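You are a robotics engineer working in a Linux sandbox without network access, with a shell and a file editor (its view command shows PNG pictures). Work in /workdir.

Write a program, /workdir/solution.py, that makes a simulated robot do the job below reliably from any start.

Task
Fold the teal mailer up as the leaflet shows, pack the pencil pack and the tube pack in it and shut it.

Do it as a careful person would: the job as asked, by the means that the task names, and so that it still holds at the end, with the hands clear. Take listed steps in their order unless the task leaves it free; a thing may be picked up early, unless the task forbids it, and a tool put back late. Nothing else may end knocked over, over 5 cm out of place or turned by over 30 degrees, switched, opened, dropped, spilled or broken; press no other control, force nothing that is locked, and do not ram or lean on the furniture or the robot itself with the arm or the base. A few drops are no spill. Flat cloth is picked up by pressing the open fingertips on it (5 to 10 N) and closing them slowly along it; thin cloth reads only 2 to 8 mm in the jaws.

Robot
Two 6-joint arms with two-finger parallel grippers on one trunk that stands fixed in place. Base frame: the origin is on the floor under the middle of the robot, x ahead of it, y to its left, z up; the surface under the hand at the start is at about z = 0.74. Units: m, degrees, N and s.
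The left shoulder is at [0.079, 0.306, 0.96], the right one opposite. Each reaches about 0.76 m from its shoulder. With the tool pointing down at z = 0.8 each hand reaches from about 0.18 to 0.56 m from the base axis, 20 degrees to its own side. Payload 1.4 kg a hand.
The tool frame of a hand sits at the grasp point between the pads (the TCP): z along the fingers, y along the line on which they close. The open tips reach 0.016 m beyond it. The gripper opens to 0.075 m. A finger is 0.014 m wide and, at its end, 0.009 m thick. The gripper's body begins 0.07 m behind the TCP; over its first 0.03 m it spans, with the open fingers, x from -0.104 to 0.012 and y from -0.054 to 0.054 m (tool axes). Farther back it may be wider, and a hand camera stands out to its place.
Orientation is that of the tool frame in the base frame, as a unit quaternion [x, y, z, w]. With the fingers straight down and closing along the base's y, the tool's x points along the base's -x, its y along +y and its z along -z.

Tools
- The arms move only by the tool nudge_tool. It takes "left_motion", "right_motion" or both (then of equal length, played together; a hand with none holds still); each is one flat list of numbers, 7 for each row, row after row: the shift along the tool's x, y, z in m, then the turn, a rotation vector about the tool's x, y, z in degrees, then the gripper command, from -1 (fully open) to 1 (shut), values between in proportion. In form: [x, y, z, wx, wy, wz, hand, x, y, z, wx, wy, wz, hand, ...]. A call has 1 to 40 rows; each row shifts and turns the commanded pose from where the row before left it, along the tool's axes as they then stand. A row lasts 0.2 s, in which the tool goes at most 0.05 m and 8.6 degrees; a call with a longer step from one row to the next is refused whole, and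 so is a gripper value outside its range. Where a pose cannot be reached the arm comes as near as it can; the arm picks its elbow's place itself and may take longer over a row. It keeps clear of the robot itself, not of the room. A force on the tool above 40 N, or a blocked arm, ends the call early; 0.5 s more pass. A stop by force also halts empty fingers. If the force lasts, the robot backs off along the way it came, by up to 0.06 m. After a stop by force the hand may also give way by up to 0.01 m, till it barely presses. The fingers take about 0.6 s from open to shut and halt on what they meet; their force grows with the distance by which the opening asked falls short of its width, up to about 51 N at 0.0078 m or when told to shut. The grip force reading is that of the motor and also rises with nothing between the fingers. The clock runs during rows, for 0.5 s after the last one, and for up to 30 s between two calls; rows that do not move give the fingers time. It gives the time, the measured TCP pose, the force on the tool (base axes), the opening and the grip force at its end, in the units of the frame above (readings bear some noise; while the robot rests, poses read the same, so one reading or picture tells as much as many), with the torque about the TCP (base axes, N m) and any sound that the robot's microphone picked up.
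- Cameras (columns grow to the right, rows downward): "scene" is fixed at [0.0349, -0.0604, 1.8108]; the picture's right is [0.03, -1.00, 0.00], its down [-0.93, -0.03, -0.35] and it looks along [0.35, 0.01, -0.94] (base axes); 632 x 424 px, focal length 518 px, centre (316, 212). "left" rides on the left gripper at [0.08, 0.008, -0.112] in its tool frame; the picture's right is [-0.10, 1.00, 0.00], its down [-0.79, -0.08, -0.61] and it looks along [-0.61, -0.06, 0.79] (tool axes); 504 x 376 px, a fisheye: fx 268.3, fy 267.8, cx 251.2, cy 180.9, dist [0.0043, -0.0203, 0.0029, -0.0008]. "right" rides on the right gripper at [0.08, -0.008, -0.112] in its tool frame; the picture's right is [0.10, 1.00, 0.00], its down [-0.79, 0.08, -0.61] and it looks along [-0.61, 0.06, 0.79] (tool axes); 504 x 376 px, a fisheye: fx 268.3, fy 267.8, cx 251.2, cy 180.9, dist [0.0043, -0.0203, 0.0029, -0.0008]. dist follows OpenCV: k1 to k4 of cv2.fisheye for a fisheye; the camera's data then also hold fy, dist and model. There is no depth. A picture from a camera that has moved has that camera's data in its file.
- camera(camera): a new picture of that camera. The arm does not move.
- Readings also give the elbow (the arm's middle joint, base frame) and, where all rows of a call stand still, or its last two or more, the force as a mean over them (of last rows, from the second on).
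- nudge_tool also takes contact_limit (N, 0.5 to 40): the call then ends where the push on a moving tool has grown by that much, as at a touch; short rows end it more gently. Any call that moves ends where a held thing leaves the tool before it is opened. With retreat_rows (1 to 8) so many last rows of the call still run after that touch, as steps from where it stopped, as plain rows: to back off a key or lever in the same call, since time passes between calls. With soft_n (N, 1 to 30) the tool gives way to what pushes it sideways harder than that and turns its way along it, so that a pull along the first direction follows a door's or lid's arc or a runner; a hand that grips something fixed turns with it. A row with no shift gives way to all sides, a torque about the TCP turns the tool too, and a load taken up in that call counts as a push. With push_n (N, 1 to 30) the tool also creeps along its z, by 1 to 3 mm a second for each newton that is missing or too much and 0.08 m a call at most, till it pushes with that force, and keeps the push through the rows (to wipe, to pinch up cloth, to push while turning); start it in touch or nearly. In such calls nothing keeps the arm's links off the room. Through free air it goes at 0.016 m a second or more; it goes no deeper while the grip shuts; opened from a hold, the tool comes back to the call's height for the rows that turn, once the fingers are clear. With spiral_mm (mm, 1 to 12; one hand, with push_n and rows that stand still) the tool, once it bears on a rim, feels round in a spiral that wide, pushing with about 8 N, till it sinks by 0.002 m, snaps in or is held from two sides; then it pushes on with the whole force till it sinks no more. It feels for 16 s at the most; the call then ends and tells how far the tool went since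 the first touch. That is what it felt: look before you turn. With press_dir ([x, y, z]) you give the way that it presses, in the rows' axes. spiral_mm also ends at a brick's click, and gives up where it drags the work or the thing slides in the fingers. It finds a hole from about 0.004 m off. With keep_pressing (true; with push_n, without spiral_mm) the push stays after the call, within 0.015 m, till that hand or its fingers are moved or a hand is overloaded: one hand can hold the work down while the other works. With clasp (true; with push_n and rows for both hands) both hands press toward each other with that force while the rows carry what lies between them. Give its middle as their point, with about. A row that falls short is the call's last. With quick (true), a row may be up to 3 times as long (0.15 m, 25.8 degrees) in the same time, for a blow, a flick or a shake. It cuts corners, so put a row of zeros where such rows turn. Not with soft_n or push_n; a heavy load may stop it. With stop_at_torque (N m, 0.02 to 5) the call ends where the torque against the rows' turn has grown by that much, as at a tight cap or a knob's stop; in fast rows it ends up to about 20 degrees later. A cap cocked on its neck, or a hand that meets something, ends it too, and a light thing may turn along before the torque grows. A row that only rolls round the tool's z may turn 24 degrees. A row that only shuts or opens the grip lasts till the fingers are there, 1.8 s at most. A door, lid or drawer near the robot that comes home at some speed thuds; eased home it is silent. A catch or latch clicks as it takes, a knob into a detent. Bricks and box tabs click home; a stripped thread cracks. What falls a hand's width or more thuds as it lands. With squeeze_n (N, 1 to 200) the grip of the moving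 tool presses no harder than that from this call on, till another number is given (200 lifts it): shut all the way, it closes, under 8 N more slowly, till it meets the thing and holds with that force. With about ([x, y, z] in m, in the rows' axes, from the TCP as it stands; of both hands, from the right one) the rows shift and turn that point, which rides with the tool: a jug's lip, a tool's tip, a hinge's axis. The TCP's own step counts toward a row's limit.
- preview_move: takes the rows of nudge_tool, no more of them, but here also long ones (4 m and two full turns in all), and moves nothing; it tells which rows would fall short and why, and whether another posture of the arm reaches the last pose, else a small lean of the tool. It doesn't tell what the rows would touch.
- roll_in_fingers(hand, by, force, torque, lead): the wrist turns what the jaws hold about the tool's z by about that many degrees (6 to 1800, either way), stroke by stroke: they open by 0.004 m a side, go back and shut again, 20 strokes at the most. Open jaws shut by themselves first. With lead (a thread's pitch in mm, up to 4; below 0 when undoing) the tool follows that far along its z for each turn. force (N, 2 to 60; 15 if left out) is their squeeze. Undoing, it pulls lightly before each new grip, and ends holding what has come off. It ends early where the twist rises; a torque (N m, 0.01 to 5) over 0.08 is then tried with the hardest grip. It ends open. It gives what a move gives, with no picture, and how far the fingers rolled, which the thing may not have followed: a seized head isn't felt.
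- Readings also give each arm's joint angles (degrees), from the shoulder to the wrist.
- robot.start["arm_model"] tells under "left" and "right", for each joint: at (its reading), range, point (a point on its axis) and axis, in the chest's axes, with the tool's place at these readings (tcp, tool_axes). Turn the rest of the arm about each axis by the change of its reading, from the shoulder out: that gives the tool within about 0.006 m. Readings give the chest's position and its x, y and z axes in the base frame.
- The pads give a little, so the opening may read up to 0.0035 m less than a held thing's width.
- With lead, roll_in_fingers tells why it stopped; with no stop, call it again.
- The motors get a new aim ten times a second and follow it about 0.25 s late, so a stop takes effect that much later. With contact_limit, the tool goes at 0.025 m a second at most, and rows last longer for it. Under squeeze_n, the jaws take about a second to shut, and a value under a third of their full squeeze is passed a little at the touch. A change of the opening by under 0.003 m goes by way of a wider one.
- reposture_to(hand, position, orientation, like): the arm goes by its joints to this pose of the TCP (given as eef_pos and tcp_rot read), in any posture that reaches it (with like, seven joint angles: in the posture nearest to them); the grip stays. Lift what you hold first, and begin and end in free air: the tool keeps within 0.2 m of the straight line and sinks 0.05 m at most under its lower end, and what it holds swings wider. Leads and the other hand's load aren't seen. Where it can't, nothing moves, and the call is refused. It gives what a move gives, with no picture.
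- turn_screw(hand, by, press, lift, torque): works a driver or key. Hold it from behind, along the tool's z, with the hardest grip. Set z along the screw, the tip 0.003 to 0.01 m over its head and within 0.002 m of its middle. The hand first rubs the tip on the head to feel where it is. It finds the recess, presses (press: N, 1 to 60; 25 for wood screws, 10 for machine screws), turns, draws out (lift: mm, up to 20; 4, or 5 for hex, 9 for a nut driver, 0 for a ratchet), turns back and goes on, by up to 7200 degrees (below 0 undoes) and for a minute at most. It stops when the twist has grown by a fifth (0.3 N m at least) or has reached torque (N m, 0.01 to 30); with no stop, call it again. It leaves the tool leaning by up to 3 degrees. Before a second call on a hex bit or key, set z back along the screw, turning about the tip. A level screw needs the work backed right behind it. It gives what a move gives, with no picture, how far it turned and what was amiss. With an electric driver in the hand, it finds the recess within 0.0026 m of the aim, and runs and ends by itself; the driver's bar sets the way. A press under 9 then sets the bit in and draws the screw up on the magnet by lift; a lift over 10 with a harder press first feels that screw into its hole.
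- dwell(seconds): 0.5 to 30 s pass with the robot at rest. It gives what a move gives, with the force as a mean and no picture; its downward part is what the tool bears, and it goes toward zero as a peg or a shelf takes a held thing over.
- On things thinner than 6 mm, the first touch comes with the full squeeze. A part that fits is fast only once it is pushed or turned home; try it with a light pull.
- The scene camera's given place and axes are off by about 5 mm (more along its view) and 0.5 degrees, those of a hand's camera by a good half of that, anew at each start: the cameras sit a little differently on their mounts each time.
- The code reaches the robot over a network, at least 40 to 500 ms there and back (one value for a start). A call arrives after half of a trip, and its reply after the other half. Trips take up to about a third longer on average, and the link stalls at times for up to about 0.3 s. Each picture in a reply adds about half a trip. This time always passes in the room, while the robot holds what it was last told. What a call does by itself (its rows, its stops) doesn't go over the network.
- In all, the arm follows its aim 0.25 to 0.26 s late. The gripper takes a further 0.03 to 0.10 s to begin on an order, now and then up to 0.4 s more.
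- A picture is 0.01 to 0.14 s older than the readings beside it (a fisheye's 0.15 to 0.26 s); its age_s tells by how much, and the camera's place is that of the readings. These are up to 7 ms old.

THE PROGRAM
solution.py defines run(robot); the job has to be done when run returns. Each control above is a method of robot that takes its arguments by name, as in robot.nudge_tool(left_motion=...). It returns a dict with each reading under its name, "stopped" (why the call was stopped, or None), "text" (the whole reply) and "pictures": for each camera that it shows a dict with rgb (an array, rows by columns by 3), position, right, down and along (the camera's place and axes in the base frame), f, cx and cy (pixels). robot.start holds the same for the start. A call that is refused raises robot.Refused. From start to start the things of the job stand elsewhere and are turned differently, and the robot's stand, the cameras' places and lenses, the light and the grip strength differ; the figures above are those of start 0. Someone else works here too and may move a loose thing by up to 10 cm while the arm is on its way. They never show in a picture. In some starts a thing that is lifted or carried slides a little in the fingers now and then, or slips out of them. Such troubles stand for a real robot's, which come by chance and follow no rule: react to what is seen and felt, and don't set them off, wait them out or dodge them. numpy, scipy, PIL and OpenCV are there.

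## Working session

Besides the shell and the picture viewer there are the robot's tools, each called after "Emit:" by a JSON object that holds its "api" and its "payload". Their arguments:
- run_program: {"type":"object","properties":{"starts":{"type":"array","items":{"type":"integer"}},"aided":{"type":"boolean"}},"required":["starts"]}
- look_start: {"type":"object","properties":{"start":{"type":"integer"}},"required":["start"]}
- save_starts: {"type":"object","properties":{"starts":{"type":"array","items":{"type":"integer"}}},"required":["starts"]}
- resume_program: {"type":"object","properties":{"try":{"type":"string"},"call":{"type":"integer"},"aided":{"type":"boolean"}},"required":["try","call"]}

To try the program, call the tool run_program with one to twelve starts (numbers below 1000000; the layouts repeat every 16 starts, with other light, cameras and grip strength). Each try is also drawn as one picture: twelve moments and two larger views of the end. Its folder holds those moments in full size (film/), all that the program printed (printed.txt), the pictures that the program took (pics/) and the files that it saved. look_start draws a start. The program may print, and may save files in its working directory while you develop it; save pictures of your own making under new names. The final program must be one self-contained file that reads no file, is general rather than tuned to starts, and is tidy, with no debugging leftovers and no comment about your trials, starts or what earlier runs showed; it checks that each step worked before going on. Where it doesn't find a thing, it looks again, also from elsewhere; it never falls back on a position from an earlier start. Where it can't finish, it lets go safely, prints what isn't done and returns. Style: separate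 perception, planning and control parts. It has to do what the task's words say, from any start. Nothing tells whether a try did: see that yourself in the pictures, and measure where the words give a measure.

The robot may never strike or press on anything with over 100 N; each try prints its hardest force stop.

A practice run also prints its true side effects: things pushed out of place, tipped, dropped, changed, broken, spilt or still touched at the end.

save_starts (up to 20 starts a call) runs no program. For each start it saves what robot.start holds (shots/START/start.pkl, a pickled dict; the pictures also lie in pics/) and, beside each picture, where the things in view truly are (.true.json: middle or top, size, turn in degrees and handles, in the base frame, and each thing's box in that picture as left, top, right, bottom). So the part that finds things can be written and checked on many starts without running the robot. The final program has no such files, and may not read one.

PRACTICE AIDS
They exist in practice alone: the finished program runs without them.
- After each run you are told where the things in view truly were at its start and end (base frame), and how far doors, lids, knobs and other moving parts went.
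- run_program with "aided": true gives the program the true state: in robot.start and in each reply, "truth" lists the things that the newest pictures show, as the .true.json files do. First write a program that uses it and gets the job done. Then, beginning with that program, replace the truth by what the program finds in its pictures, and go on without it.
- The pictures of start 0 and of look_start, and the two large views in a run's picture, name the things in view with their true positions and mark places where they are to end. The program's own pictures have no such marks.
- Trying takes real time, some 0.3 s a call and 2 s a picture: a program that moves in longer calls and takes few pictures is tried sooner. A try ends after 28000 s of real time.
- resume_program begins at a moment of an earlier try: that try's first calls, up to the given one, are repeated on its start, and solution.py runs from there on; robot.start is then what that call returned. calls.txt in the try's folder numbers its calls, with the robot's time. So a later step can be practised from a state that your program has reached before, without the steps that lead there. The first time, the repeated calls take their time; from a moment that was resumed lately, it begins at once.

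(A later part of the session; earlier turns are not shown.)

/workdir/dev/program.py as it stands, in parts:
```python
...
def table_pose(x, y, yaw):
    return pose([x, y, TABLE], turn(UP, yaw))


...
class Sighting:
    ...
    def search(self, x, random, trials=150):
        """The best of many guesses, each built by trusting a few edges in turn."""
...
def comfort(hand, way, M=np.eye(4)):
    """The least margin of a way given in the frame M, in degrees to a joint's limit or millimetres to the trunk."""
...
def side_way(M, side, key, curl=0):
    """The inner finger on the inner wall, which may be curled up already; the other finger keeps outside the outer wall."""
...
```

View /workdir/tmp/a.png

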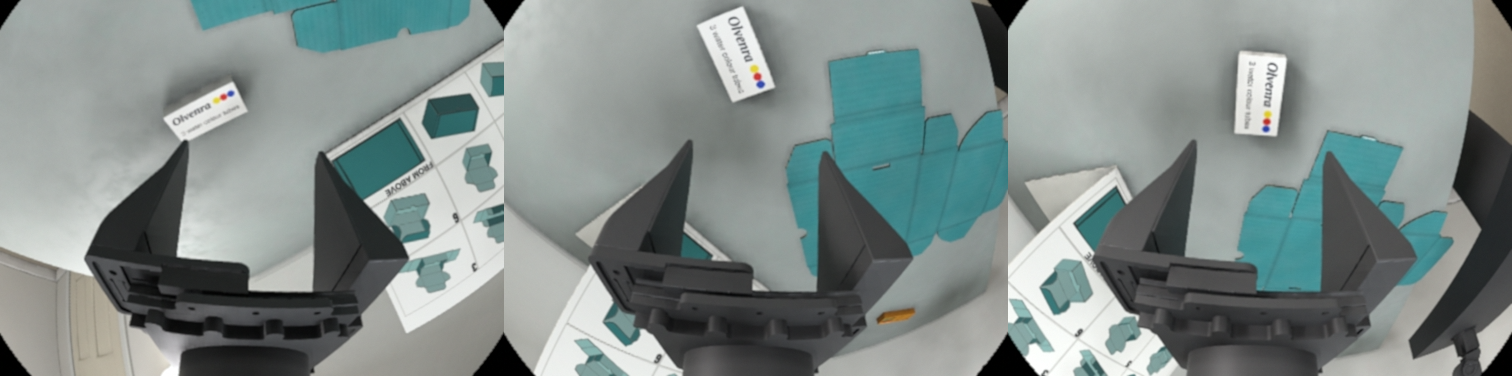

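```bash
cd /workdir; cat > dev/drift.py <<'E'
import re,sys,glob,numpy as np
rows=[]
for r in sorted(sum((glob.glob('/workdir/runs/%s*'%n) for n in sys.argv[1:]),[])):
    seq=None
    for l in open(r+'/log.txt'):
        m=re.match(r'\s+\d+ LOOK (\w+) approach:8<roll_wall',l)
        if m: hand=m.group(1); seq=[]; continue
        m=re.match(r'(\d+) roll_wall:(\d+)<\S* t\d+/\d+ \[(-?\d+) (-?\d+) (-?\d+)\]',l)
        if m and seq is not None:
            H='L' if hand=='right' else 'R'; e=re.search(r'\|'+H+r'\[(-?\d+) (-?\d+) (-?\d+)\]',l)
            seq.append((np.array([int(x) for x in m.groups()[2:]]),e and np.array([int(x) for x in e.groups()])))
            if len(seq)==4:
                s=1 if hand=='right' else -1; dM=seq[3][0]-seq[0][0]; dh=seq[3][1]-seq[0][1]
                rows.append([-s*dM[1],s*dh[0],dM[0],dh[1],abs(seq[0][1][1])>30]); seq=None
a=np.array(rows,float)
for k in (1,0):
    b=a[a[:,4]==k]; print('front hold' if k else 'wall hold',len(b),'u true',b[:,0].mean().round(1),b[:,0].std().round(1),'resid',(b[:,0]-b[:,1]).mean().round(1),(b[:,0]-b[:,1]).std().round(1),'v',b[:,2].mean().round(1),b[:,2].std().round(1),(b[:,2]-b[:,3]).mean().round(1),(b[:,2]-b[:,3]).std().round(1))
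    print(b[:,:2].T.astype(int))
E
python dev/drift.py 082 084 085
python - <<'E'
import sys; sys.path.insert(0,'/workdir/src')
from b4_plans import *
for x in (.355,.39):
    M=table_pose(x,0,-90)
    print([[round(comfort('right',side_way(M,1,(*k,lean,0,.6)))) for k in ((22,10,8,44),(38,13,10,44),(52,15,11,38))] for lean in (48,54,60,66)])
E
```

```text
front hold 34 u true 2.0 1.7 resid 0.7 0.9 v -0.8 1.5 -0.2 1.0
[[ 5  4  2  1  0  4 -1  0  0 -1  4  3  3  3  4  4  0  5  4  0  0  1  1  2
   3  1  3  2  3  0  1  2  2  3]
 [ 3  3  1  0  1  2 -1  0 -1  0  4  2  1  3  1  3 -1  4  2  0  0  1  1  2
   2  0  1  2  1  0  1  1  2  2]]
wall hold 31 u true 5.2 2.6 resid 1.4 0.8 v -3.5 2.3 -2.2 0.6
[[ 1  5  6 11  3  6  6  6  7  4  9  7  0  6  6  7  0  5  6 -2  8  3  5  7
   4  6  7  5  5  6  6]
 [-1  3  6  9  2  4  5  5  5  3  7  5  0  5  6  6 -1  4  3 -2  6  2  4  4
   2  4  5  4  4  5  5]]
[[40, 40, 39], [34, 35, 36], [28, 28, 30], [22, 22, 24]]
[[40, 41, 43], [34, 35, 36], [28, 29, 30], [22, 22, 24]]
```

```bash
cd /workdir && cp -r src old/src_085 && wc -l src/* && cat src/c_control.py
```

```text
      0 src/__pycache__
    264 src/a_geometry.py
    179 src/b1_finding.py
    173 src/b2_planning.py
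    306 src/b3_strokes.py
    214 src/b4_plans.py
    431 src/b_perception.py
    220 src/c_control.py
    563 src/d_skills.py
    258 src/e_job.py
   2608 totalwc: src/__pycache__: Is a directory
```

```bash
cd /workdir && cat src/b2_planning.py
```

```text
from b1_finding import *
# ======================================================================================
# Planning
# ======================================================================================

OPEN = 0.075
FINGER = 8 * MM
STIFFNESS = np.array([80, 80, 80, 10, 10, 10.0])
STICTION = np.radians([0.28, 0.88, 0.53, 0.52, 0.42, 0.45])
SAG = np.radians([0, 0, -0.22, 0.08, -0.05, 0])


class Setback(Exception):
    """A step did not go as planned."""


class Slip(Setback):
    """A held thing left the jaws."""


class Way:
    """A true tool pose, the jaws' opening, and the force and torque to exert at a point of the tool."""

    def __init__(self, T, opening=None, force=(0, 0, 0), point=(0, 0, TIP), torque=(0, 0, 0)):
        self.T, self.opening = T, opening
        self.force, self.point, self.torque = (np.array(v, float) for v in (force, point, torque))

    def toward(self, other, t):
        def mix(a, b):
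            return a * (1 - t) + b * t

        point = mix(self.point, other.point)
        R = between(self.T, other.T, t)[:3, :3]
        p = mix(apply(self.T, point), apply(other.T, point)) - R @ point
        return Way(pose(p, R), mix(self.opening, other.opening), mix(self.force, other.force), point,
                   mix(self.torque, other.torque))

    def wrench(self):
        return np.concatenate([self.force, np.cross(self.T[:3, :3] @ self.point, self.force) + self.torque])


BALLS = np.array([[0, 0, 9], [92, 0, -123], [-50, 0, -90], [-44, 0, -166], [0, 55, -35], [0, -55, -35]]) * MM


def trunk_gap(T):
    """How far a hand keeps from the robot's own trunk and shoulders."""
    P = apply(T, BALLS)
    gaps = np.hypot(np.maximum(P[:, 0] - 0.153, 0), np.maximum(P[:, 2] - 0.86, 0)) - [0.025, 0.025, 0.07, 0.08, 0.025, 0.025]
    return min(gaps.min(), (np.hypot(P[:2, 0] - 0.06, abs(P[:2, 1]) - 0.3) - [0.13, 0.08]).min())


def hand_gap(A, B):
    """How far two hands keep from each other."""
    radii = np.array([0.025, 0.025, 0.07, 0.07])
    return (np.linalg.norm(apply(A, BALLS[:4])[:, None] - apply(B, BALLS[:4]), axis=2) - radii[:, None] - radii).min()


def give(kinematics, q, wrench):
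    """How far the soft joints must be led on to exert a wrench, but no farther than the arm takes for being blocked."""
    J = kinematics.jacobian(q)
    lead = J.T @ wrench / STIFFNESS
    shift, angle = np.linalg.norm((J @ lead).reshape(2, 3), axis=1)
    return lead / max(1, shift / 0.11, np.degrees(angle) / 21)


def comfort(hand, way, M=np.eye(4)):
    """The least margin of a way given in the frame M, in degrees to a joint's limit or millimetres to the trunk."""
    kinematics, T = KINEMATICS[hand], M @ way.T
    q = kinematics.solve(T)
    margin = -90.0 if q is None else min(kinematics.slack(q), trunk_gap(T) / MM)
    if margin > 0 and np.linalg.norm(way.force) > 4:
        q = q + give(kinematics, q, (way.wrench().reshape(2, 3) @ M[:3, :3].T).ravel())
        margin = min(margin, kinematics.slack(q + [0, 0, 0.2, 0, 0, 0]), trunk_gap(kinematics.forward(q)) / MM)
    return margin


def least_comfort(hand, ways, M=np.eye(4)):
    least = np.inf
    for way in ways:
        least = min(least, comfort(hand, way, M))
        if least < 0:
            break
    return least


def cuboid(xs, ys, zs):
    return np.array([[x, y, z] for x in xs for y in ys for z in zs]) * MM


FINGER_SOLIDS = [cuboid((-7, 7), (0, 8), (-12, 16)), gripper_solids(0)[0] - [0, 0, 3 * MM]]
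HAND_SOLIDS = [cuboid((-104, 12), (-54, 54), (-70, -100)), cuboid((-85, 0), (-40, 40), (-100, -200)),
               cuboid((0, 85), (-10, 10), (-105, -122)), cuboid((72, 114), (-24, 24), (-98, -145))]
FINGER_FACES, HAND_FACES = ([ConvexHull(solid).equations for solid in solids] for solids in (FINGER_SOLIDS, HAND_SOLIDS))


def thing_gap(T, opening, points):
    """How far a hand keeps from these points."""
    local = (points - T[:3, 3]) @ T[:3, :3]
    local = np.vstack([local[np.linalg.norm(local + [0, 0, 0.08], axis=1) < 0.22], [0, 0, 0.1]])
    folded = np.column_stack([local[:, 0], abs(local[:, 1]) - opening / 2, local[:, 2]])
    return min((X @ faces[:, :3].T + faces[:, 3]).max(1).min()
               for X, solids in ((folded, FINGER_FACES), (local, HAND_FACES)) for faces in solids)


def room_gap(T, opening, points):
    """How far a hand keeps from the table and from these points."""
    finger = np.vstack(FINGER_SOLIDS) + [0, opening / 2, 0]
    corners = np.vstack(HAND_SOLIDS + [finger, finger * [1, -1, 1]])
    return min(thing_gap(T, opening, points), apply(T, corners)[:, 2].min() - TABLE)


def raised(hand, T, lift):
    """A reachable pose this much above T, leaning toward the shoulder as far as it must."""
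    p = T[:3, 3] + UP * lift
    home = unit((KINEMATICS[hand].shoulder - p) * [1, 1, 0])
    tilt = np.cross(T[:3, 2], -UP)
    upright = exp_rot(unit(tilt) * np.arccos(np.clip(-T[2, 2], -1, 1))) @ T[:3, :3]
    easy = pose(p, turn(np.cross(UP, home), 35) @ upright)
    options = [between(pose(p, T[:3, :3]), easy, t) for t in np.linspace(0, 1, 7)]
    return next((S for S in options if comfort(hand, Way(S)) > 8), None)


def drawn_in(hand, T, lift):
    """T raised, and drawn toward the shoulder or away from it as far as the arm needs."""
    home = unit((KINEMATICS[hand].shoulder - T[:3, 3]) * [1, 1, 0])
    options = [shifted(T, UP * lift + home * inward) for inward in (0, 0.02, -0.02, 0.04)]
    return max(options, key=lambda S: min(comfort(hand, Way(S)), 15))


def line(A, B):
    count = steps(A, B, 0.025, 8)
    return [between(A, B, (k + 1) / count) for k in range(count)]


def swing(hand, A, B):
    """Poses from A to B that turn each joint evenly and do not dip."""
    kinematics = KINEMATICS[hand]
    a, b = kinematics.solve(A), kinematics.solve(B)
    count = max(steps(A, B, 0.04, 8), int(np.degrees(abs(b - a).max()) / 8) + 1)
    poses = []
    for t in np.arange(1, count + 1) / count:
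        T = kinematics.forward(a + (b - a) * t)
        high = shifted(T, UP * max(A[2, 3] * (1 - t) + B[2, 3] * t - T[2, 3], 0))
        poses.append(high if kinematics.margin(high) > 3 else T)
    return poses


def route(hand, start, goal, points, other):
    """Ways through free air from start to goal, clear of the points and of the other hand's pose."""
    if KINEMATICS[hand].margin(goal.T) < 0:
        raise Setback(f"the {hand} hand cannot reach {np.round(goal.T[:3, 3], 3)}")

    def gap(T, opening):
        return min(room_gap(T, opening, points), hand_gap(T, other) + 0.02, trunk_gap(T) + 0.02)

    opening = max(start.opening, goal.opening)
    ends = [(way.T[:3, 3], gap(way.T, way.opening)) for way in (start, goal)]
    best = (-np.inf, None)
    for height in np.arange(0.74, 1.07, 0.04):
        A, B = (raised(hand, way.T, max(height - way.T[2, 3], 0)) if height > way.T[2, 3] else way.T for way in (start, goal))
        if A is None or B is None:
            continue
        ways = [Way(T, start.opening) for T in line(start.T, A)] + [Way(T, opening) for T in swing(hand, A, B)]
        ways += [Way(T, goal.opening) for T in line(B, goal.T)]
        slack = min(min(gap(way.T, way.opening) - min(0.03, *(g + 0.3 * np.linalg.norm(way.T[:3, 3] - p) for p, g in ends)),
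                        KINEMATICS[hand].margin(way.T)) for way in ways)
        if slack > best[0]:
            best = (slack, ways)
        if slack > -2 * MM:
            break
    if best[0] < -0.03:
        raise Setback(f"the {hand} hand finds no free way to {np.round(goal.T[:3, 3], 3)}")
    return best[1][:-1] + [goal]
```

```bash
cd /workdir && cat src/c_control.py
```

```text
from b4_plans import *
# ======================================================================================
# Control
# ======================================================================================


def need(condition, otherwise):
    if not condition:
        raise Setback(otherwise)


class Arm:
    """What one arm was told and what it read, and how both differ from where the tool truly is."""

    def __init__(self, hand, belief, reply):
        self.hand, self.belief, self.kinematics = hand, belief, KINEMATICS[hand]
        self.local, self.drift = np.zeros(6), np.zeros(6)
        self.take(reply)
        self.told, self.way, self.astray = self.read, Way(self.pose, self.width), False

    def take(self, reply):
        self.read = pose(reply[self.hand + "_eef_pos"], Rotation.from_quat(reply[self.hand + "_tcp_rot"]).as_matrix())
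        q = self.kinematics.solve(self.read)
        self.q = np.radians(np.delete(reply[self.hand + "_joint angles"], 2)) if q is None else q
        self.width, self.posture = reply[self.hand + "_gripper_width"], reply[self.hand + "_joint angles"]
        self.force, self.grip = np.array(reply[self.hand + "_force"]), reply[self.hand + "_gripper_force"]

    def restart(self):
        """After a stop the command lies only roughly where the arm is."""
        self.told, self.way, self.astray = self.read, Way(self.pose, self.way.opening), True

    @property
    def offsets(self):
        return self.belief.x[Belief.JOINTS[self.hand]]

    @property
    def holding(self):
        clamping = self.width > max(self.way.opening, 0) + 0.7 * MM and self.way.opening < 10 * MM
        return clamping or np.linalg.norm(self.way.force) > 3

    @property
    def pose(self):
        return nudged(self.kinematics.forward(self.q + self.offsets), self.local)

    @property
    def lag(self):
        """How far the fingertips are from where they should be."""
        return float(np.linalg.norm(apply(self.pose, self.way.point) - apply(self.way.T, self.way.point)))

    def joints_for(self, T):
        q = self.kinematics.solve(nudged(T, -self.local))
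        need(q is not None and (Kinematics.LOW < q - self.offsets).all() and (q - self.offsets < Kinematics.HIGH).all(),
             f"the {self.hand} hand cannot reach {np.round(T[:3, 3], 3)}")
        return q - self.offsets

    def rows(self, ways, shift, degrees, hold):
        """Commanded poses and grips along the ways, led on for the joints' friction and give."""
        path, last = [], self.way
        for way in ways:
            way.opening = last.opening if way.opening is None else way.opening
            count = max(steps(last.T, way.T, shift, degrees), int(np.linalg.norm(way.force - last.force) / 5) + 1)
            path += [last.toward(way, (i + 1) / count) for i in range(count)]
            last = way
        joints = [self.joints_for(way.T) for way in [self.way] + path]
        rows, told = [], self.told
        for way, before, q in zip(path, joints, joints[1:]):
            reversal = np.radians(1.5 if np.linalg.norm(way.force) > 15 else 0.1)
            self.drift = np.clip(self.drift + (q - before) / reversal, -1, 1)
            target = self.kinematics.forward(q + SAG + STICTION * self.drift + give(self.kinematics, q, way.wrench()))
            count = steps(told, target, 0.049, 8.5)
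            grip = float(np.clip(1 - 2 * way.opening / OPEN, -1, 1))
            rows += [(between(told, target, (i + 1) / count), grip) for i in range(count)]
            told = target
        self.way = last
        return rows + rows[-1:] * hold


class Rig:
    """The robot's two arms and three cameras, with what is known about the mailer and the room."""

    def __init__(self, robot):
        self.robot, self.belief, self.room = robot, Belief(), Room()
        self.random, self.clicks = np.random.default_rng(0), 0
        self.arms = {hand: Arm(hand, self.belief, robot.start) for hand in HANDS}
        self.mounts = {hand: find_mount(Picture(robot.start["pictures"][hand]), hand) for hand in HANDS}

    @property
    def M(self):
        return self.belief.place()

    def move(self, hand, ways, shift=0.04, degrees=8, hold=0, **options):
        self.move_together({hand: ways}, shift, degrees, hold, **options)

    def move_together(self, ways, shift=0.04, degrees=8, hold=0, **options):
        """Move hands along their ways in steps no longer than shift and degrees, then hold for some rows."""
        rows = {hand: self.arms[hand].rows(way if isinstance(way, list) else [way], shift, degrees, hold)
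                for hand, way in ways.items()}
        length = max(map(len, rows.values()))
        for first in range(0, length, 40):
            motions, told = {}, {hand: self.arms[hand].told for hand in rows}
            for hand, path in rows.items():
                numbers = motions[hand + "_motion"] = []
                for T, grip in (path + path[-1:] * (length - len(path)))[first:first + 40]:
                    step, told[hand] = inverse(told[hand]) @ T, T
                    numbers += [round(float(n), 6) for n in (*step[:3, 3], *np.degrees(log_rot(step[:3, :3])), grip)]
            reply = self._call(self.robot.nudge_tool, **motions, **options)
            for hand in rows:
                self.arms[hand].told = told[hand]
            self._take(reply)

    def _take(self, reply):
        trouble = reply["stopped"]
        for hand, arm in self.arms.items():
            arm.take(reply)
            short = [reply[key] for key in reply if key.startswith(hand) and "out of reach" in key]
            if reply["stopped"] or short:
                arm.restart()
                trouble = trouble or f"the {hand} hand fell short: {short[0]}"
        if trouble:
            raise (Slip if "left the tool" in trouble else Setback)(trouble)

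    def route(self, hand, goal, but=None):
        arm = self.arms[hand]
        goal.opening = arm.way.opening if goal.opening is None else goal.opening
        return route(hand, arm.way, goal, np.vstack([self.belief.points(), self.room.points(but)]), self.arms[OTHER[hand]].pose)

    def go(self, hand, goal, but=None, **options):
        """Move a hand through free air, unless it is there already."""
        way = self.arms[hand].way
        if steps(way.T, goal.T, 0.012, 3) > 1 or way.opening != goal.opening:
            self.move(hand, self.route(hand, goal, but), **options)

    def view(self, camera):
        picture = Picture(self._call(self.robot.camera, camera=camera)["pictures"][camera])
        arms = {hand: (arm.q, arm.width) for hand, arm in self.arms.items()}
        return View(picture, arms, *((camera, self.mounts[camera]) if camera in HANDS else ()))

    def sighting(self, view):
        return Sighting(self.belief, view, self.room)

    def learn(self, view):
        return self.adopt(track(self.belief, view, self.room, self.random), view)

    def adopt(self, fit, view):
        """Update the belief from a fit and give it, if it shows the mailer; the arms' ways keep meaning the poses they are in."""
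        if not fit.sound:
            return None
        before = {hand: arm.pose for hand, arm in self.arms.items()}
        self.belief.x, self.belief.P = fit.x, fit.P
        if view.hand:
            self.arms[view.hand].local = fit.x[Belief.LOCAL].copy()
        for hand, arm in self.arms.items():
            arm.way.T = arm.pose @ inverse(before[hand]) @ arm.way.T
        return fit

    def look(self, camera):
        self.belief.disturb(2 * MM, 1)
        return self.learn(self.view(camera))

    def choose(self, hand, *guesses):
        """Look, and believe whichever of these guesses at some creases explains the picture best."""
        view, beliefs = self.view(hand), [copy.deepcopy(self.belief) for _ in guesses]
        for belief, angles in zip(beliefs, guesses):
            for name, degrees in angles.items():
                belief.expect_angle(name, degrees, 3)
        best = max((Sighting(belief, view, self.room).fit(self.random) for belief in beliefs), key=lambda fit: fit.merit)
        if not best.sound:
            best = max((track(belief, view, self.room, self.random) for belief in beliefs), key=lambda fit: fit.merit)
        need(self.adopt(best, view), f"the {hand} hand's camera does not find the mailer")

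    def expect(self, spread, angles):
        for name, degrees in angles.items():
            self.belief.expect_angle(name, degrees, spread)

    def approach(self, hand, ways_at, but=None, **options):
        """Go to the ways that belong to the mailer's place and look from there; follow if it lies elsewhere."""
        for _ in range(3):
            first, *further = ways_at(self.M)
            if self.arms[hand].astray:
                self.move(hand, self.route(hand, first, but), **options)
                self._anchor(hand)
            self.move(hand, self.route(hand, first, but) + further, **options)
            need(self.look(hand) or self.arms[OTHER[hand]].holding, f"the {hand} hand's camera does not find the mailer")
            if steps(self.arms[hand].way.T, ways_at(self.M)[-1].T, 0.018, 9) == 1:
                return self.M
        raise Setback("the mailer does not keep still")

    def let_go(self, hand, opening=0.03, back=0.08, up=0.0):
        """Take the force off, open the jaws and draw back along the fingers."""
        arm = self.arms[hand]
        here = Way(arm.pose, arm.way.opening)
        options = [backed(Way(here.T, opening), back * t, up * t + 0.04 * rise) for t in (1, 0.6, 0.3) for rise in (0, 1)]
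        away = next((way for way in options if comfort(hand, way) > 3), Way(here.T, opening))
        self.move(hand, [here] + [Way(here.T, opening) for _ in range(3)] + [away], shift=0.02, squeeze_n=200)

    def retire(self, *hands, spot=()):
        """Bring free hands to their perches."""
        goals = {hand: perch(hand, *spot) for hand in hands or HANDS}
        ways = {hand: self.route(hand, goal) for hand, goal in goals.items() if steps(self.arms[hand].way.T, goal.T, 0.03, 8) > 1}
        if ways:
            self.move_together(ways, squeeze_n=200)
        for hand in goals:
            self._anchor(hand)

    def _anchor(self, hand):
        """After a stop, name the commanded pose outright, so that the rows that follow count from a known place."""
        arm = self.arms[hand]
        if not arm.astray:
            return
        position, orientation = arm.told[:3, 3].tolist(), Rotation.from_matrix(arm.told[:3, :3]).as_quat().tolist()
        self._take(self._call(self.robot.reposture_to, hand=arm.hand, position=position, orientation=orientation, like=list(arm.posture)))
        arm.astray = False

    def _call(self, control, **arguments):
        try:
            reply = control(**arguments)
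        except self.robot.Refused as refusal:
            raise Setback(str(refusal)) from refusal
        self.clicks += "click" in str(reply.get("heard"))
        return reply
```

```bash
cd /workdir && cat src/b3_strokes.py
```

```text
from b2_planning import *


def perch(hand, x=0.30, y=0.39, z=0.99, roll=35, lean=0):
    """Open jaws high over the table, the camera looking ahead and inward."""
    return Way(pose([x, y * SIDE[hand], z], aim(lean, 0, 180 - roll * SIDE[hand])), OPEN)


PERCHES = [(0.30, 0.27, 0.99, 25), (0.40, 0.16, 0.95, 0), (0.27, 0.24, 0.94, 0, 20), (0.42, 0.40, 0.95, -10), (0.27, 0.16, 0.97, 60)]


def aim(lean_u, lean_v, roll):
    """A hand that points down, leans toward +u and +v, and has its camera at the azimuth roll."""
    return exp_rot(np.radians([-lean_v, lean_u, 0])) @ frame(-UP, np.array([cosd(roll), sind(roll), 0]))


def lookout(hand, spot):
    """Open jaws over a spot, which the hand's camera then sees clear of the fingers."""
    home = unit((KINEMATICS[hand].shoulder - spot) * [1, 1, 0])
    attitudes = [turn(np.cross(UP, home), lean) @ aim(0, 0, roll) for lean in (0, 20, -20) for roll in range(0, 360, 45)]
    return max((Way(pose(spot - 0.14 * R[:, 2], R), OPEN) for R in attitudes), key=lambda way: min(comfort(hand, way), 25))


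def at(M, p, R, side=1, opening=0, force=(0, 0, 0), point=(0, 0, TIP)):
    """The way that puts a point of the tool at p in the frame M, mirrored in u for side -1; p and opening in mm."""
    flip, handed = np.array([side, 1, 1]), np.array([1, side, 1])
    point = np.array(point) * handed
    R = flip[:, None] * R * handed
    T = pose(np.array(p) * MM * flip - R @ point, R)
    return Way(M @ T, opening * MM, M[:3, :3] @ (np.array(force) * flip), point)


def backed(way, back, up=0.0):
    """The way drawn back along the fingers and raised."""
    return Way(shifted(way.T, UP * up - way.T[:3, 2] * back), way.opening)


def ray(degrees):
    return np.array([cosd(degrees), sind(degrees)])


def tip_corners(R):
    """The corners of the shut fingertips from their middle, in mm."""
    return np.array([[x, y, 0] for x in (-7, 7) for y in (-8, 8)]) @ R.T


def rest_angle(peak):
    """Where a crease springs back to from this angle."""
    return max(0.6 * (peak - 14), 0.0)


class Handle:
    """A place on a flap's free edge and how a hand is turned to it. x runs outward from the crease, in mm."""

    PRESS, HEEL, LOW, STANDING = 24, -45.5, 21, 36

    def __init__(self, name, hand, sense, along, pitch=0):
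        panel = PANELS[INDEX[name]]
        out = np.cross(UP, panel.axis)
        self.name, self.hand, self.sense, self.along, self.pitch = name, hand, sense, along, pitch
        self.length = ((panel.outline - panel.hinge) @ out).max() / MM
        self.frame = pose(panel.hinge + panel.axis * along * MM, np.column_stack([out, -panel.axis, UP]))
        self.root, self.lift = self.length - 77, 48 if name == "tuck" else 40

    def way(self, M, x, w, lean, offset=0, opening=0, force=(0, 0), pitched=1.0):
        """The fingertips' middle, or a point offset outward from it, at x and w; the hand leans outward."""
        R = aim(lean, 0, -90 * self.sense) @ turn(EY, self.pitch * pitched)
        return at(M @ self.frame, (x, 0, w), R, 1, opening, (force[0], 0, force[1]), (0, -self.sense * offset * MM, TIP))

    def where(self, M, T, offset):
        return apply(inverse(M @ self.frame) @ T, [0, -self.sense * offset * MM, TIP])[::2] / MM

    def tipped(self, M, T):
        """The share of a pinch's lift by which a hand has tipped."""
        x, _, w = T[:3, 2] @ (M @ self.frame)[:3, :3]
        return float(np.clip((3.5 - np.degrees(np.arctan2(-x, -w))) / (self.lift + 3.5), 0, 1))

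    def held(self, M, angle, depth, opening=0, up=0, press=0):
        x, w = (self.length - depth) * ray(angle)
        return self.way(M, x, w + 1.5 + up, 90 - angle, 0, opening, (0, -press))

    def pinching(self, M, x, w, lift=0.0, press=0, heel=HEEL, opening=75):
        """The inner finger's heel on the flap's root; the hand tips inward about it by this share of the lift."""
        return self.way(M, x, w, 3.5 - lift * (self.lift + 3.5), heel, opening, (-press * min(lift, 0.2), -press), lift ** 2)

    def pinch_ways(self, M):
        """The extremes of a pinch: one finger presses beside the crease while the other lifts the edge."""
        return [self.pinching(M, self.root, 60)] + [self.pinching(M, self.root, 0, lift, self.PRESS) for lift in (1, 0, 0.5, 0.75)]

    def entry(self, M, angle, depth, standing):
        """The ways by which the jaws close on a standing flap from above, or on a low one from beyond its edge."""
        x, w = self.length * ray(angle)
        if standing:
            w = min(self.length - depth, w - 13)
            x = (x + w * cosd(angle) / sind(angle)) / 2
            return {"near": [self.way(M, x, w + 50, 2, 0, 40)], "astride": [self.way(M, x, w, 2, 0, 40)],
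                    "close": [self.way(M, x, w, 2, 0, opening) for opening in (20, 10, 0, 0, 0)] + [self.held(M, 88, depth)]}
        x, w = x + 8.3 - 0.62 * depth, max(w - 6.9 - 0.79 * depth, 5)
        return {"near": [self.way(M, x + 30, w + up, 38, 26, 36) for up in (50, 10)],
                "astride": [self.way(M, x + out, w, 38, 26, 36) for out in (25, 0)],
                "close": [self.way(M, x, w + 1, 38, 12, 8)] + [self.way(M, x - 2, w + 7, 38, 8) for _ in range(3)] + [self.held(M, 62, depth)]}


def back_wall_ways(M, handle, back, lid, tuck):
    """With the tuck clamped, pull a flat back wall and the lid up taut; then, clamped on the lid, fold the wall over and back."""
    def chain(wall, lid, lean, beyond, opening=0, pull=0):
        x, w = 58 * ray(wall) + 99.5 * ray(lid) + beyond * ray(lean)
        return handle.way(M, x, w + 1.5, 90 - lean, 0, opening, pull * ray(lid))

    def deep(wall, push, opening=0, beyond=-24):
        lid = max(44 + (wall - 42) * 0.22, wall - 86)
        return chain(wall, lid, lid, beyond, opening, -push)

    wall, slope = (42, 44) if back < 12 else (back, back + lid)
    gape = 40 if back < 12 and tuck < 40 else 60
    fold = ((55, 0), (70, 0), (85, 0), (100, 0), (115, 2), (130, 4), (142, 5), (150, 8), (158, 12))
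    return {"pull": [chain(t, t, max(57, t), 33, pull=4) for t in (5, 15, 30, 45, 60, 70, 80)],
            "lower": [chain(t, t, max(48, t), 33, pull=2) for t in (65, 52, 42)], "open": [chain(42, 44, 46, 33, gape)],
            "near": [chain(wall, slope, max(slope + tuck / 2, 36), 80, gape)],
            "slide": [chain(wall, slope, max(slope, 36), -24, gape)], "clamp": [chain(wall, slope, max(slope, 36), -24)],
            "fold": [deep(*key) for key in fold if key[0] > wall],
            "crease": [deep(*key) for key in ((165, 17), (171, 22), (175, 27))],
            "stand": [deep(*key) for key in ((168, 15), (158, 8), (145, 4), (130, 0), (115, 0), (100, 0), (92, 0))],
            "free": [deep(92, 0, 70)], "leave": [deep(92, 0, 70, 70)]}


def floor_hold(M, side, up=0, press=0, out=0):
    return at(M, (20, -20 - out, 3 + up), aim(0, -28, 0), side, 0, (0, 0, -press), (0, FINGER, TIP))


def front_hold(M, side, u, w, lean, outward=0, opening=0, wall=90):
    """Jaws astride the front wall, which stands at the angle wall; shut, they lean it outward by some degrees."""
    return at(M, (u, -51.5 - 50 * cosd(wall), w), aim(lean, -outward, 0), side, opening)


# Fingertip u, v, w; the hand's leans and roll; the ear's angle where it is being pushed.
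EAR_KEYS = {
    "back": [(160, 104, 60, 55, 0, -86, None), (140, 104, 27, 60, 4, -84, None), (103, 102, 24, 61, 4, -82, None),
             (105, 72, 24, 60, 2, -86, -20), (116, 49, 23, 55, 0, -90, 20), (109, 30, 21, 50, -14, -100, 60),
             (89, 19, 18, 44, -24, -114, 100), (68, 24, 16, 38, -24, -134, 135), (54, 35, 14, 26, -23, -153, 164)],
    "front": [(126, -85, 70, 35, -16, -134, None), (117, -78, 20, 35, -14, -134, None),
              (119, -50, 20, 35, -14, -136, 20), (109, -29, 20, 35, -12, -144, 60),
              (89, -19, 20, 33, -5, -152, 100), (69, -23, 19, 35, 3, -154, 135), (58, -32, 19, 35, 10, -154, 162)]}


def ear_ways(M, side, wall):
    """A shut fingertip gets behind an ear, sweeps it in well past square, and leaves."""
    keys, sense = EAR_KEYS[wall], 1 if wall == "back" else -1

    def way(key, push=True):
        force, a = np.zeros(3), key[6]
        if push and a is not None:
            along, across = np.array([cosd(a), -sense * sind(a), 0]), np.array([sind(a), sense * cosd(a), 0])
            force = (0.4 * max(a, 0) + 12) / 27 * (0.45 * along - across)
        return at(M, key[:3], aim(*key[3:6]), side, 0, force)

    behind = sum(key[6] is None for key in keys)
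    leave = [keys[-2], keys[-3], (112, sense * 24, 24, *keys[-4][3:]), (125, sense * 10, 76, *keys[-4][3:])]
    return {"above": [way(keys[0])], "behind": [way(key) for key in keys[1:behind]],
            "hook": [way(key) for key in keys[behind:-4]], "sweep": [way(key) for key in keys[-4:]],
            "leave": [way(key, False) for key in leave]}


def ear_grip(M, side, wall, opening, up=0, press=0):
    """Jaws astride the back ear, with the back wall at this angle."""
    R = turn(EX, wall - 90)
    return at(M, R @ [0, -24, 40] + [85, 51.5, 1.5 + up], R @ aim(0, -25, -90), side, opening, (0, -press / 2, -press))


# The three creases of a side flap; the fingertip's distance along the inner wall; lean; opening; push.
SIDE_KEYS = {
    "lift": [(26, 12, 9, 41, 48, 0, 0.6), (45, 15, 11, 39, 48, 0, 0.7), (60, 17, 10, 29, 44, 0, 1.0)],
    "stand": [(72, 18, 9, 20, 38, 20, 1.2), (90, 30, 14, 18, 36, 36, 2.5)],
    "over": [(90, 55, 18, 21, 34, 42, 3), (90, 75, 22, 27, 30, 46, 2.7)],
    "down": [(90, 85, 37, 33, 18, 45, 2.5), (90, 88, 57, 38, 2, 36, 2.5), (90, 86, 71, 41, -8, 33, 2)],
    "squeeze": [(90, 80, 100, 42, -8, 15.5, 0), (90, 85, 95, 42, 0, 9.7, 0)]}
SHUT, SPRUNG = (90, 86, 94), (50, 42, 66)


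def side_creases(side, *angles):
    return {name + TAG[side]: angle for name, angle in zip(("outer", "top", "inner"), angles)}


def side_way(M, side, key, curl=0):
    """The inner finger on the inner wall, which may be curled up already; the other finger keeps outside the outer wall."""
    outer, top, inner, along, lean, opening, push = key
    inner = max(inner, min(curl * (1.2 + push / 4), 48))
    normal = np.insert(ray(outer + top + inner - 90), 1, 0)
    u, w = [88, 1.5] + 58.3 * ray(outer) + 6.7 * ray(outer + top) + along * ray(outer + top + inner)
    R = turn(EY, lean) @ aim(0, -12, -90)
    corner = min((np.array([0, opening / 2 + y, 0]) for y in (0, 8)), key=lambda c: R @ c @ normal)
    return at(M, [u, -10, w] + 1.5 * normal - R @ corner, R, side, opening, -push * normal)


def side_ways(M, side, part, curl=0):
    return [side_way(M, side, key, curl) for key in SIDE_KEYS[part]]


def side_tip(M, side, u, w):
    return at(M, (u, -10, w), turn(EY, 46) @ aim(0, -12, -90), side)


def sprung_ways(M, side):
    """Open jaws come astride a side flap that has sprung open, and the outer finger pushes it upright."""
    return [at(M, (u, -10, w), turn(EY, lean) @ aim(0, -12, -90), side, opening, (-push, 0, 0), (0, -opening / 2 * MM, TIP))
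            for u, w, lean, opening, push in ((134, 35, 35, 75, 0), (100, 30, 30, 75, 2), (91, 26, 30, 75, 3), (90, 26, 25, 50, 3))]


def tilted(M, side, degrees):
    """The mailer raised on this side, about the other end of its floor."""
    edge, R = np.array([-side * HALF_LENGTH, 0, 0]), turn(EY, -side * degrees)
    return M @ pose(edge - R @ edge, R)


def wall_hold(M, side, opening, up=0, press=0):
    """Jaws astride a finished side wall."""
    return Way(shifted(side_ways(M, side, "squeeze")[-1].T, UP * up * MM), opening * MM, -UP * press)


def ridge_way(M, side, w, press=0):
    return at(M, (81, 0, w), aim(15, -12, 0), side, 0, (0, 0, -press))


def lid_frame(back, lid):
    """From the lid's crease: u, along the lid, and toward its inner face."""
    return pose(np.array([0, *([51.5, 1.5] + 58 * ray(back))]) * MM, turn(EX, back + lid))


def raise_lid_ways(M, lid):
    """Open jaws slide over the lid's right edge, stand it up and clamp it."""
    def way(frame_, p, attitude, opening, rear=True, press=0):
        point = (0, -opening / 2 * MM * rear, TIP)
        return at(M, apply(frame_, np.array(p) * MM) / MM, aim(*attitude), 1, opening, (0, 0, -press), point)

    leaning, upright = lid_frame(89, lid - 89), lid_frame(89, 1)
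    return {"astride": [way(leaning, (42, 72, -7), (60, 5, -42), 75, False)],
            "raise": [way(leaning, (52, 70, -12), (57, 4, -34), 70), way(lid_frame(89, -25), (52, 60, -5), (51, 2, -18), 60),
                      way(upright, (50, 55, -2), (45, 0, 0), 40)],
            "clamp": [way(upright, (50, 55, 0), (45, 0, 0), 0)], "hold": [way(upright, (50, 55, 0), (45, 0, 0), 0, press=7)]}


class Wing:
    """How a hand rolls one of the lid's wings flat against the lid, and then holds the lid there."""

    def __init__(self, side, lean, roll, along, clamp):
        self.side, self.lean, self.roll, self.along, self.clamp = side, lean, roll, along, clamp
        self.name, self.hand = "wing" + TAG[side], HAND_AT[side]

    def on_lid(self, M, p, lid=0, opening=0, force=(0, 0, 0)):
        L = lid_frame(90, lid)
        return at(M, apply(L, np.array(p) * MM) / MM, turn(EX, lid) @ aim(self.lean, 0, self.roll), self.side, opening, L[:3, :3] @ force)

    def key(self, M, lid, angle, radius=35, push=1, behind=13):
        """One finger on the wing's outer face, clear of the side wall; the other keeps behind the lid."""
        u, inward = 77 + radius * cosd(angle) + 1.5 * sind(angle), radius * sind(angle) - 1.5 * cosd(angle)
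        along, pad = self.along + max(lid, 0) / 5, inward - 8 * np.clip((105 - angle) / 30, 0, 1)
        rear = min(pad, -behind)
        force = push * (angle > 0) * 1.7 * (0.4 * angle + 12) / radius * np.array([-sind(angle), 0, cosd(angle)])
        return self.on_lid(M, (u + 7 * cosd(self.lean), along - 7 * sind(self.lean), (pad + rear) / 2), lid, pad - rear, force)

    def ways(self, M, lid=0):
        return {"above": [backed(self.key(M, lid, -20), 0.015, 0.04)], "behind": [self.key(M, lid, -20)],
                "turn": [self.key(M, lid, *key) for key in ((5, 34), (25, 36), (45, 39), (65, 39))],
                "roll": [self.key(M, lid, angle) for angle in (85, 105, 125)],
                "clamp": [self.key(M, lid, 140, 30, behind=10), self.on_lid(M, self.clamp, lid)],
                "hold": [self.on_lid(M, self.clamp, lid / 2), self.on_lid(M, self.clamp, force=(0, -2.5, 0))],
                "leave": [self.on_lid(M, self.clamp)] + [self.key(M, 0, angle, push=0) for angle in (140, 120, 95, 75)]
                + [Way(shifted(self.key(M, 0, 75).T, M[:3, :3] @ [self.side * 0.05, 0, 0.04]))]}


LEFT_WING, RIGHT_WING = Wing(-1, 62, 180, 62, (60, 60, 1.5)), Wing(1, 45, 0, 58, (52, 53, 1.5))


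def tuck_way(M, lid, tuck, lean, radius=38, push=1, off=0):
    """A shut fingertip on the tuck's outer face; the lid's angle counts from upright."""
    R, normal = aim(42, lean, 0), np.array([0, *ray(lid + tuck)])
    p = np.array([0, *([51.5, 59.5] + 99.5 * ray(90 + lid) + radius * ray(90 + lid + tuck))])
    force = -normal * push * (tuck > 0) * 2.7 * (0.4 * tuck + 12) / radius
    return at(M, p + normal * (1.5 + off - (tip_corners(R) @ normal).min()), R, 1, 0, force)


# The tuck flap's angle and the hand's lean; then, call by call, the lid's angle and the tuck flap's.
TUCK_KEYS = [(5, 4), (25, 4), (45, 3), (65, 0), (85, -3), (100, -6), (114, -8)]
STEER_KEYS = [[(lid, 114) for lid in range(5, 31, 5)], [(lid, 114) for lid in range(35, 56, 5)], [(60, 114), (64, 113)], [(68, 111), (71, 109)]]


def steer_ways(M, lid, tuck):
    """Both hands lower the lid: the left one turns it, the right one keeps the tuck bent in."""
    finger = tuck_way(M, lid, tuck, max(-8 - lid / 4, -22), 38 - lid / 8)
    clamp = LEFT_WING.on_lid(M, LEFT_WING.clamp, lid, force=(0, 0, (0.4 * lid + 12) / 20))
    clamp.force += -finger.force - 2 * UP
    return clamp, finger


def lid_top(M, v, w, press=0):
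    return at(M, (0, v, w), aim(30, -10, 0), 1, 0, (0, 0, -press))


def beside_lid(M):
    """Open jaws beside the box, their camera low enough to see a gap under the lid."""
    return at(M, (160, 0, 80), aim(28, 0, 0), 1, 75)


def square_ways(M, out, up=0, push=0):
    """A shut fingertip before the front wall and one behind the back wall."""
    return {HAND_AT[side]: at(M, (0, -side * (62 + out), 44 + up), aim(42, -2 - 6 * side, 0), side, 0, (0, side * push, 0)) for side in (1, -1)}
```

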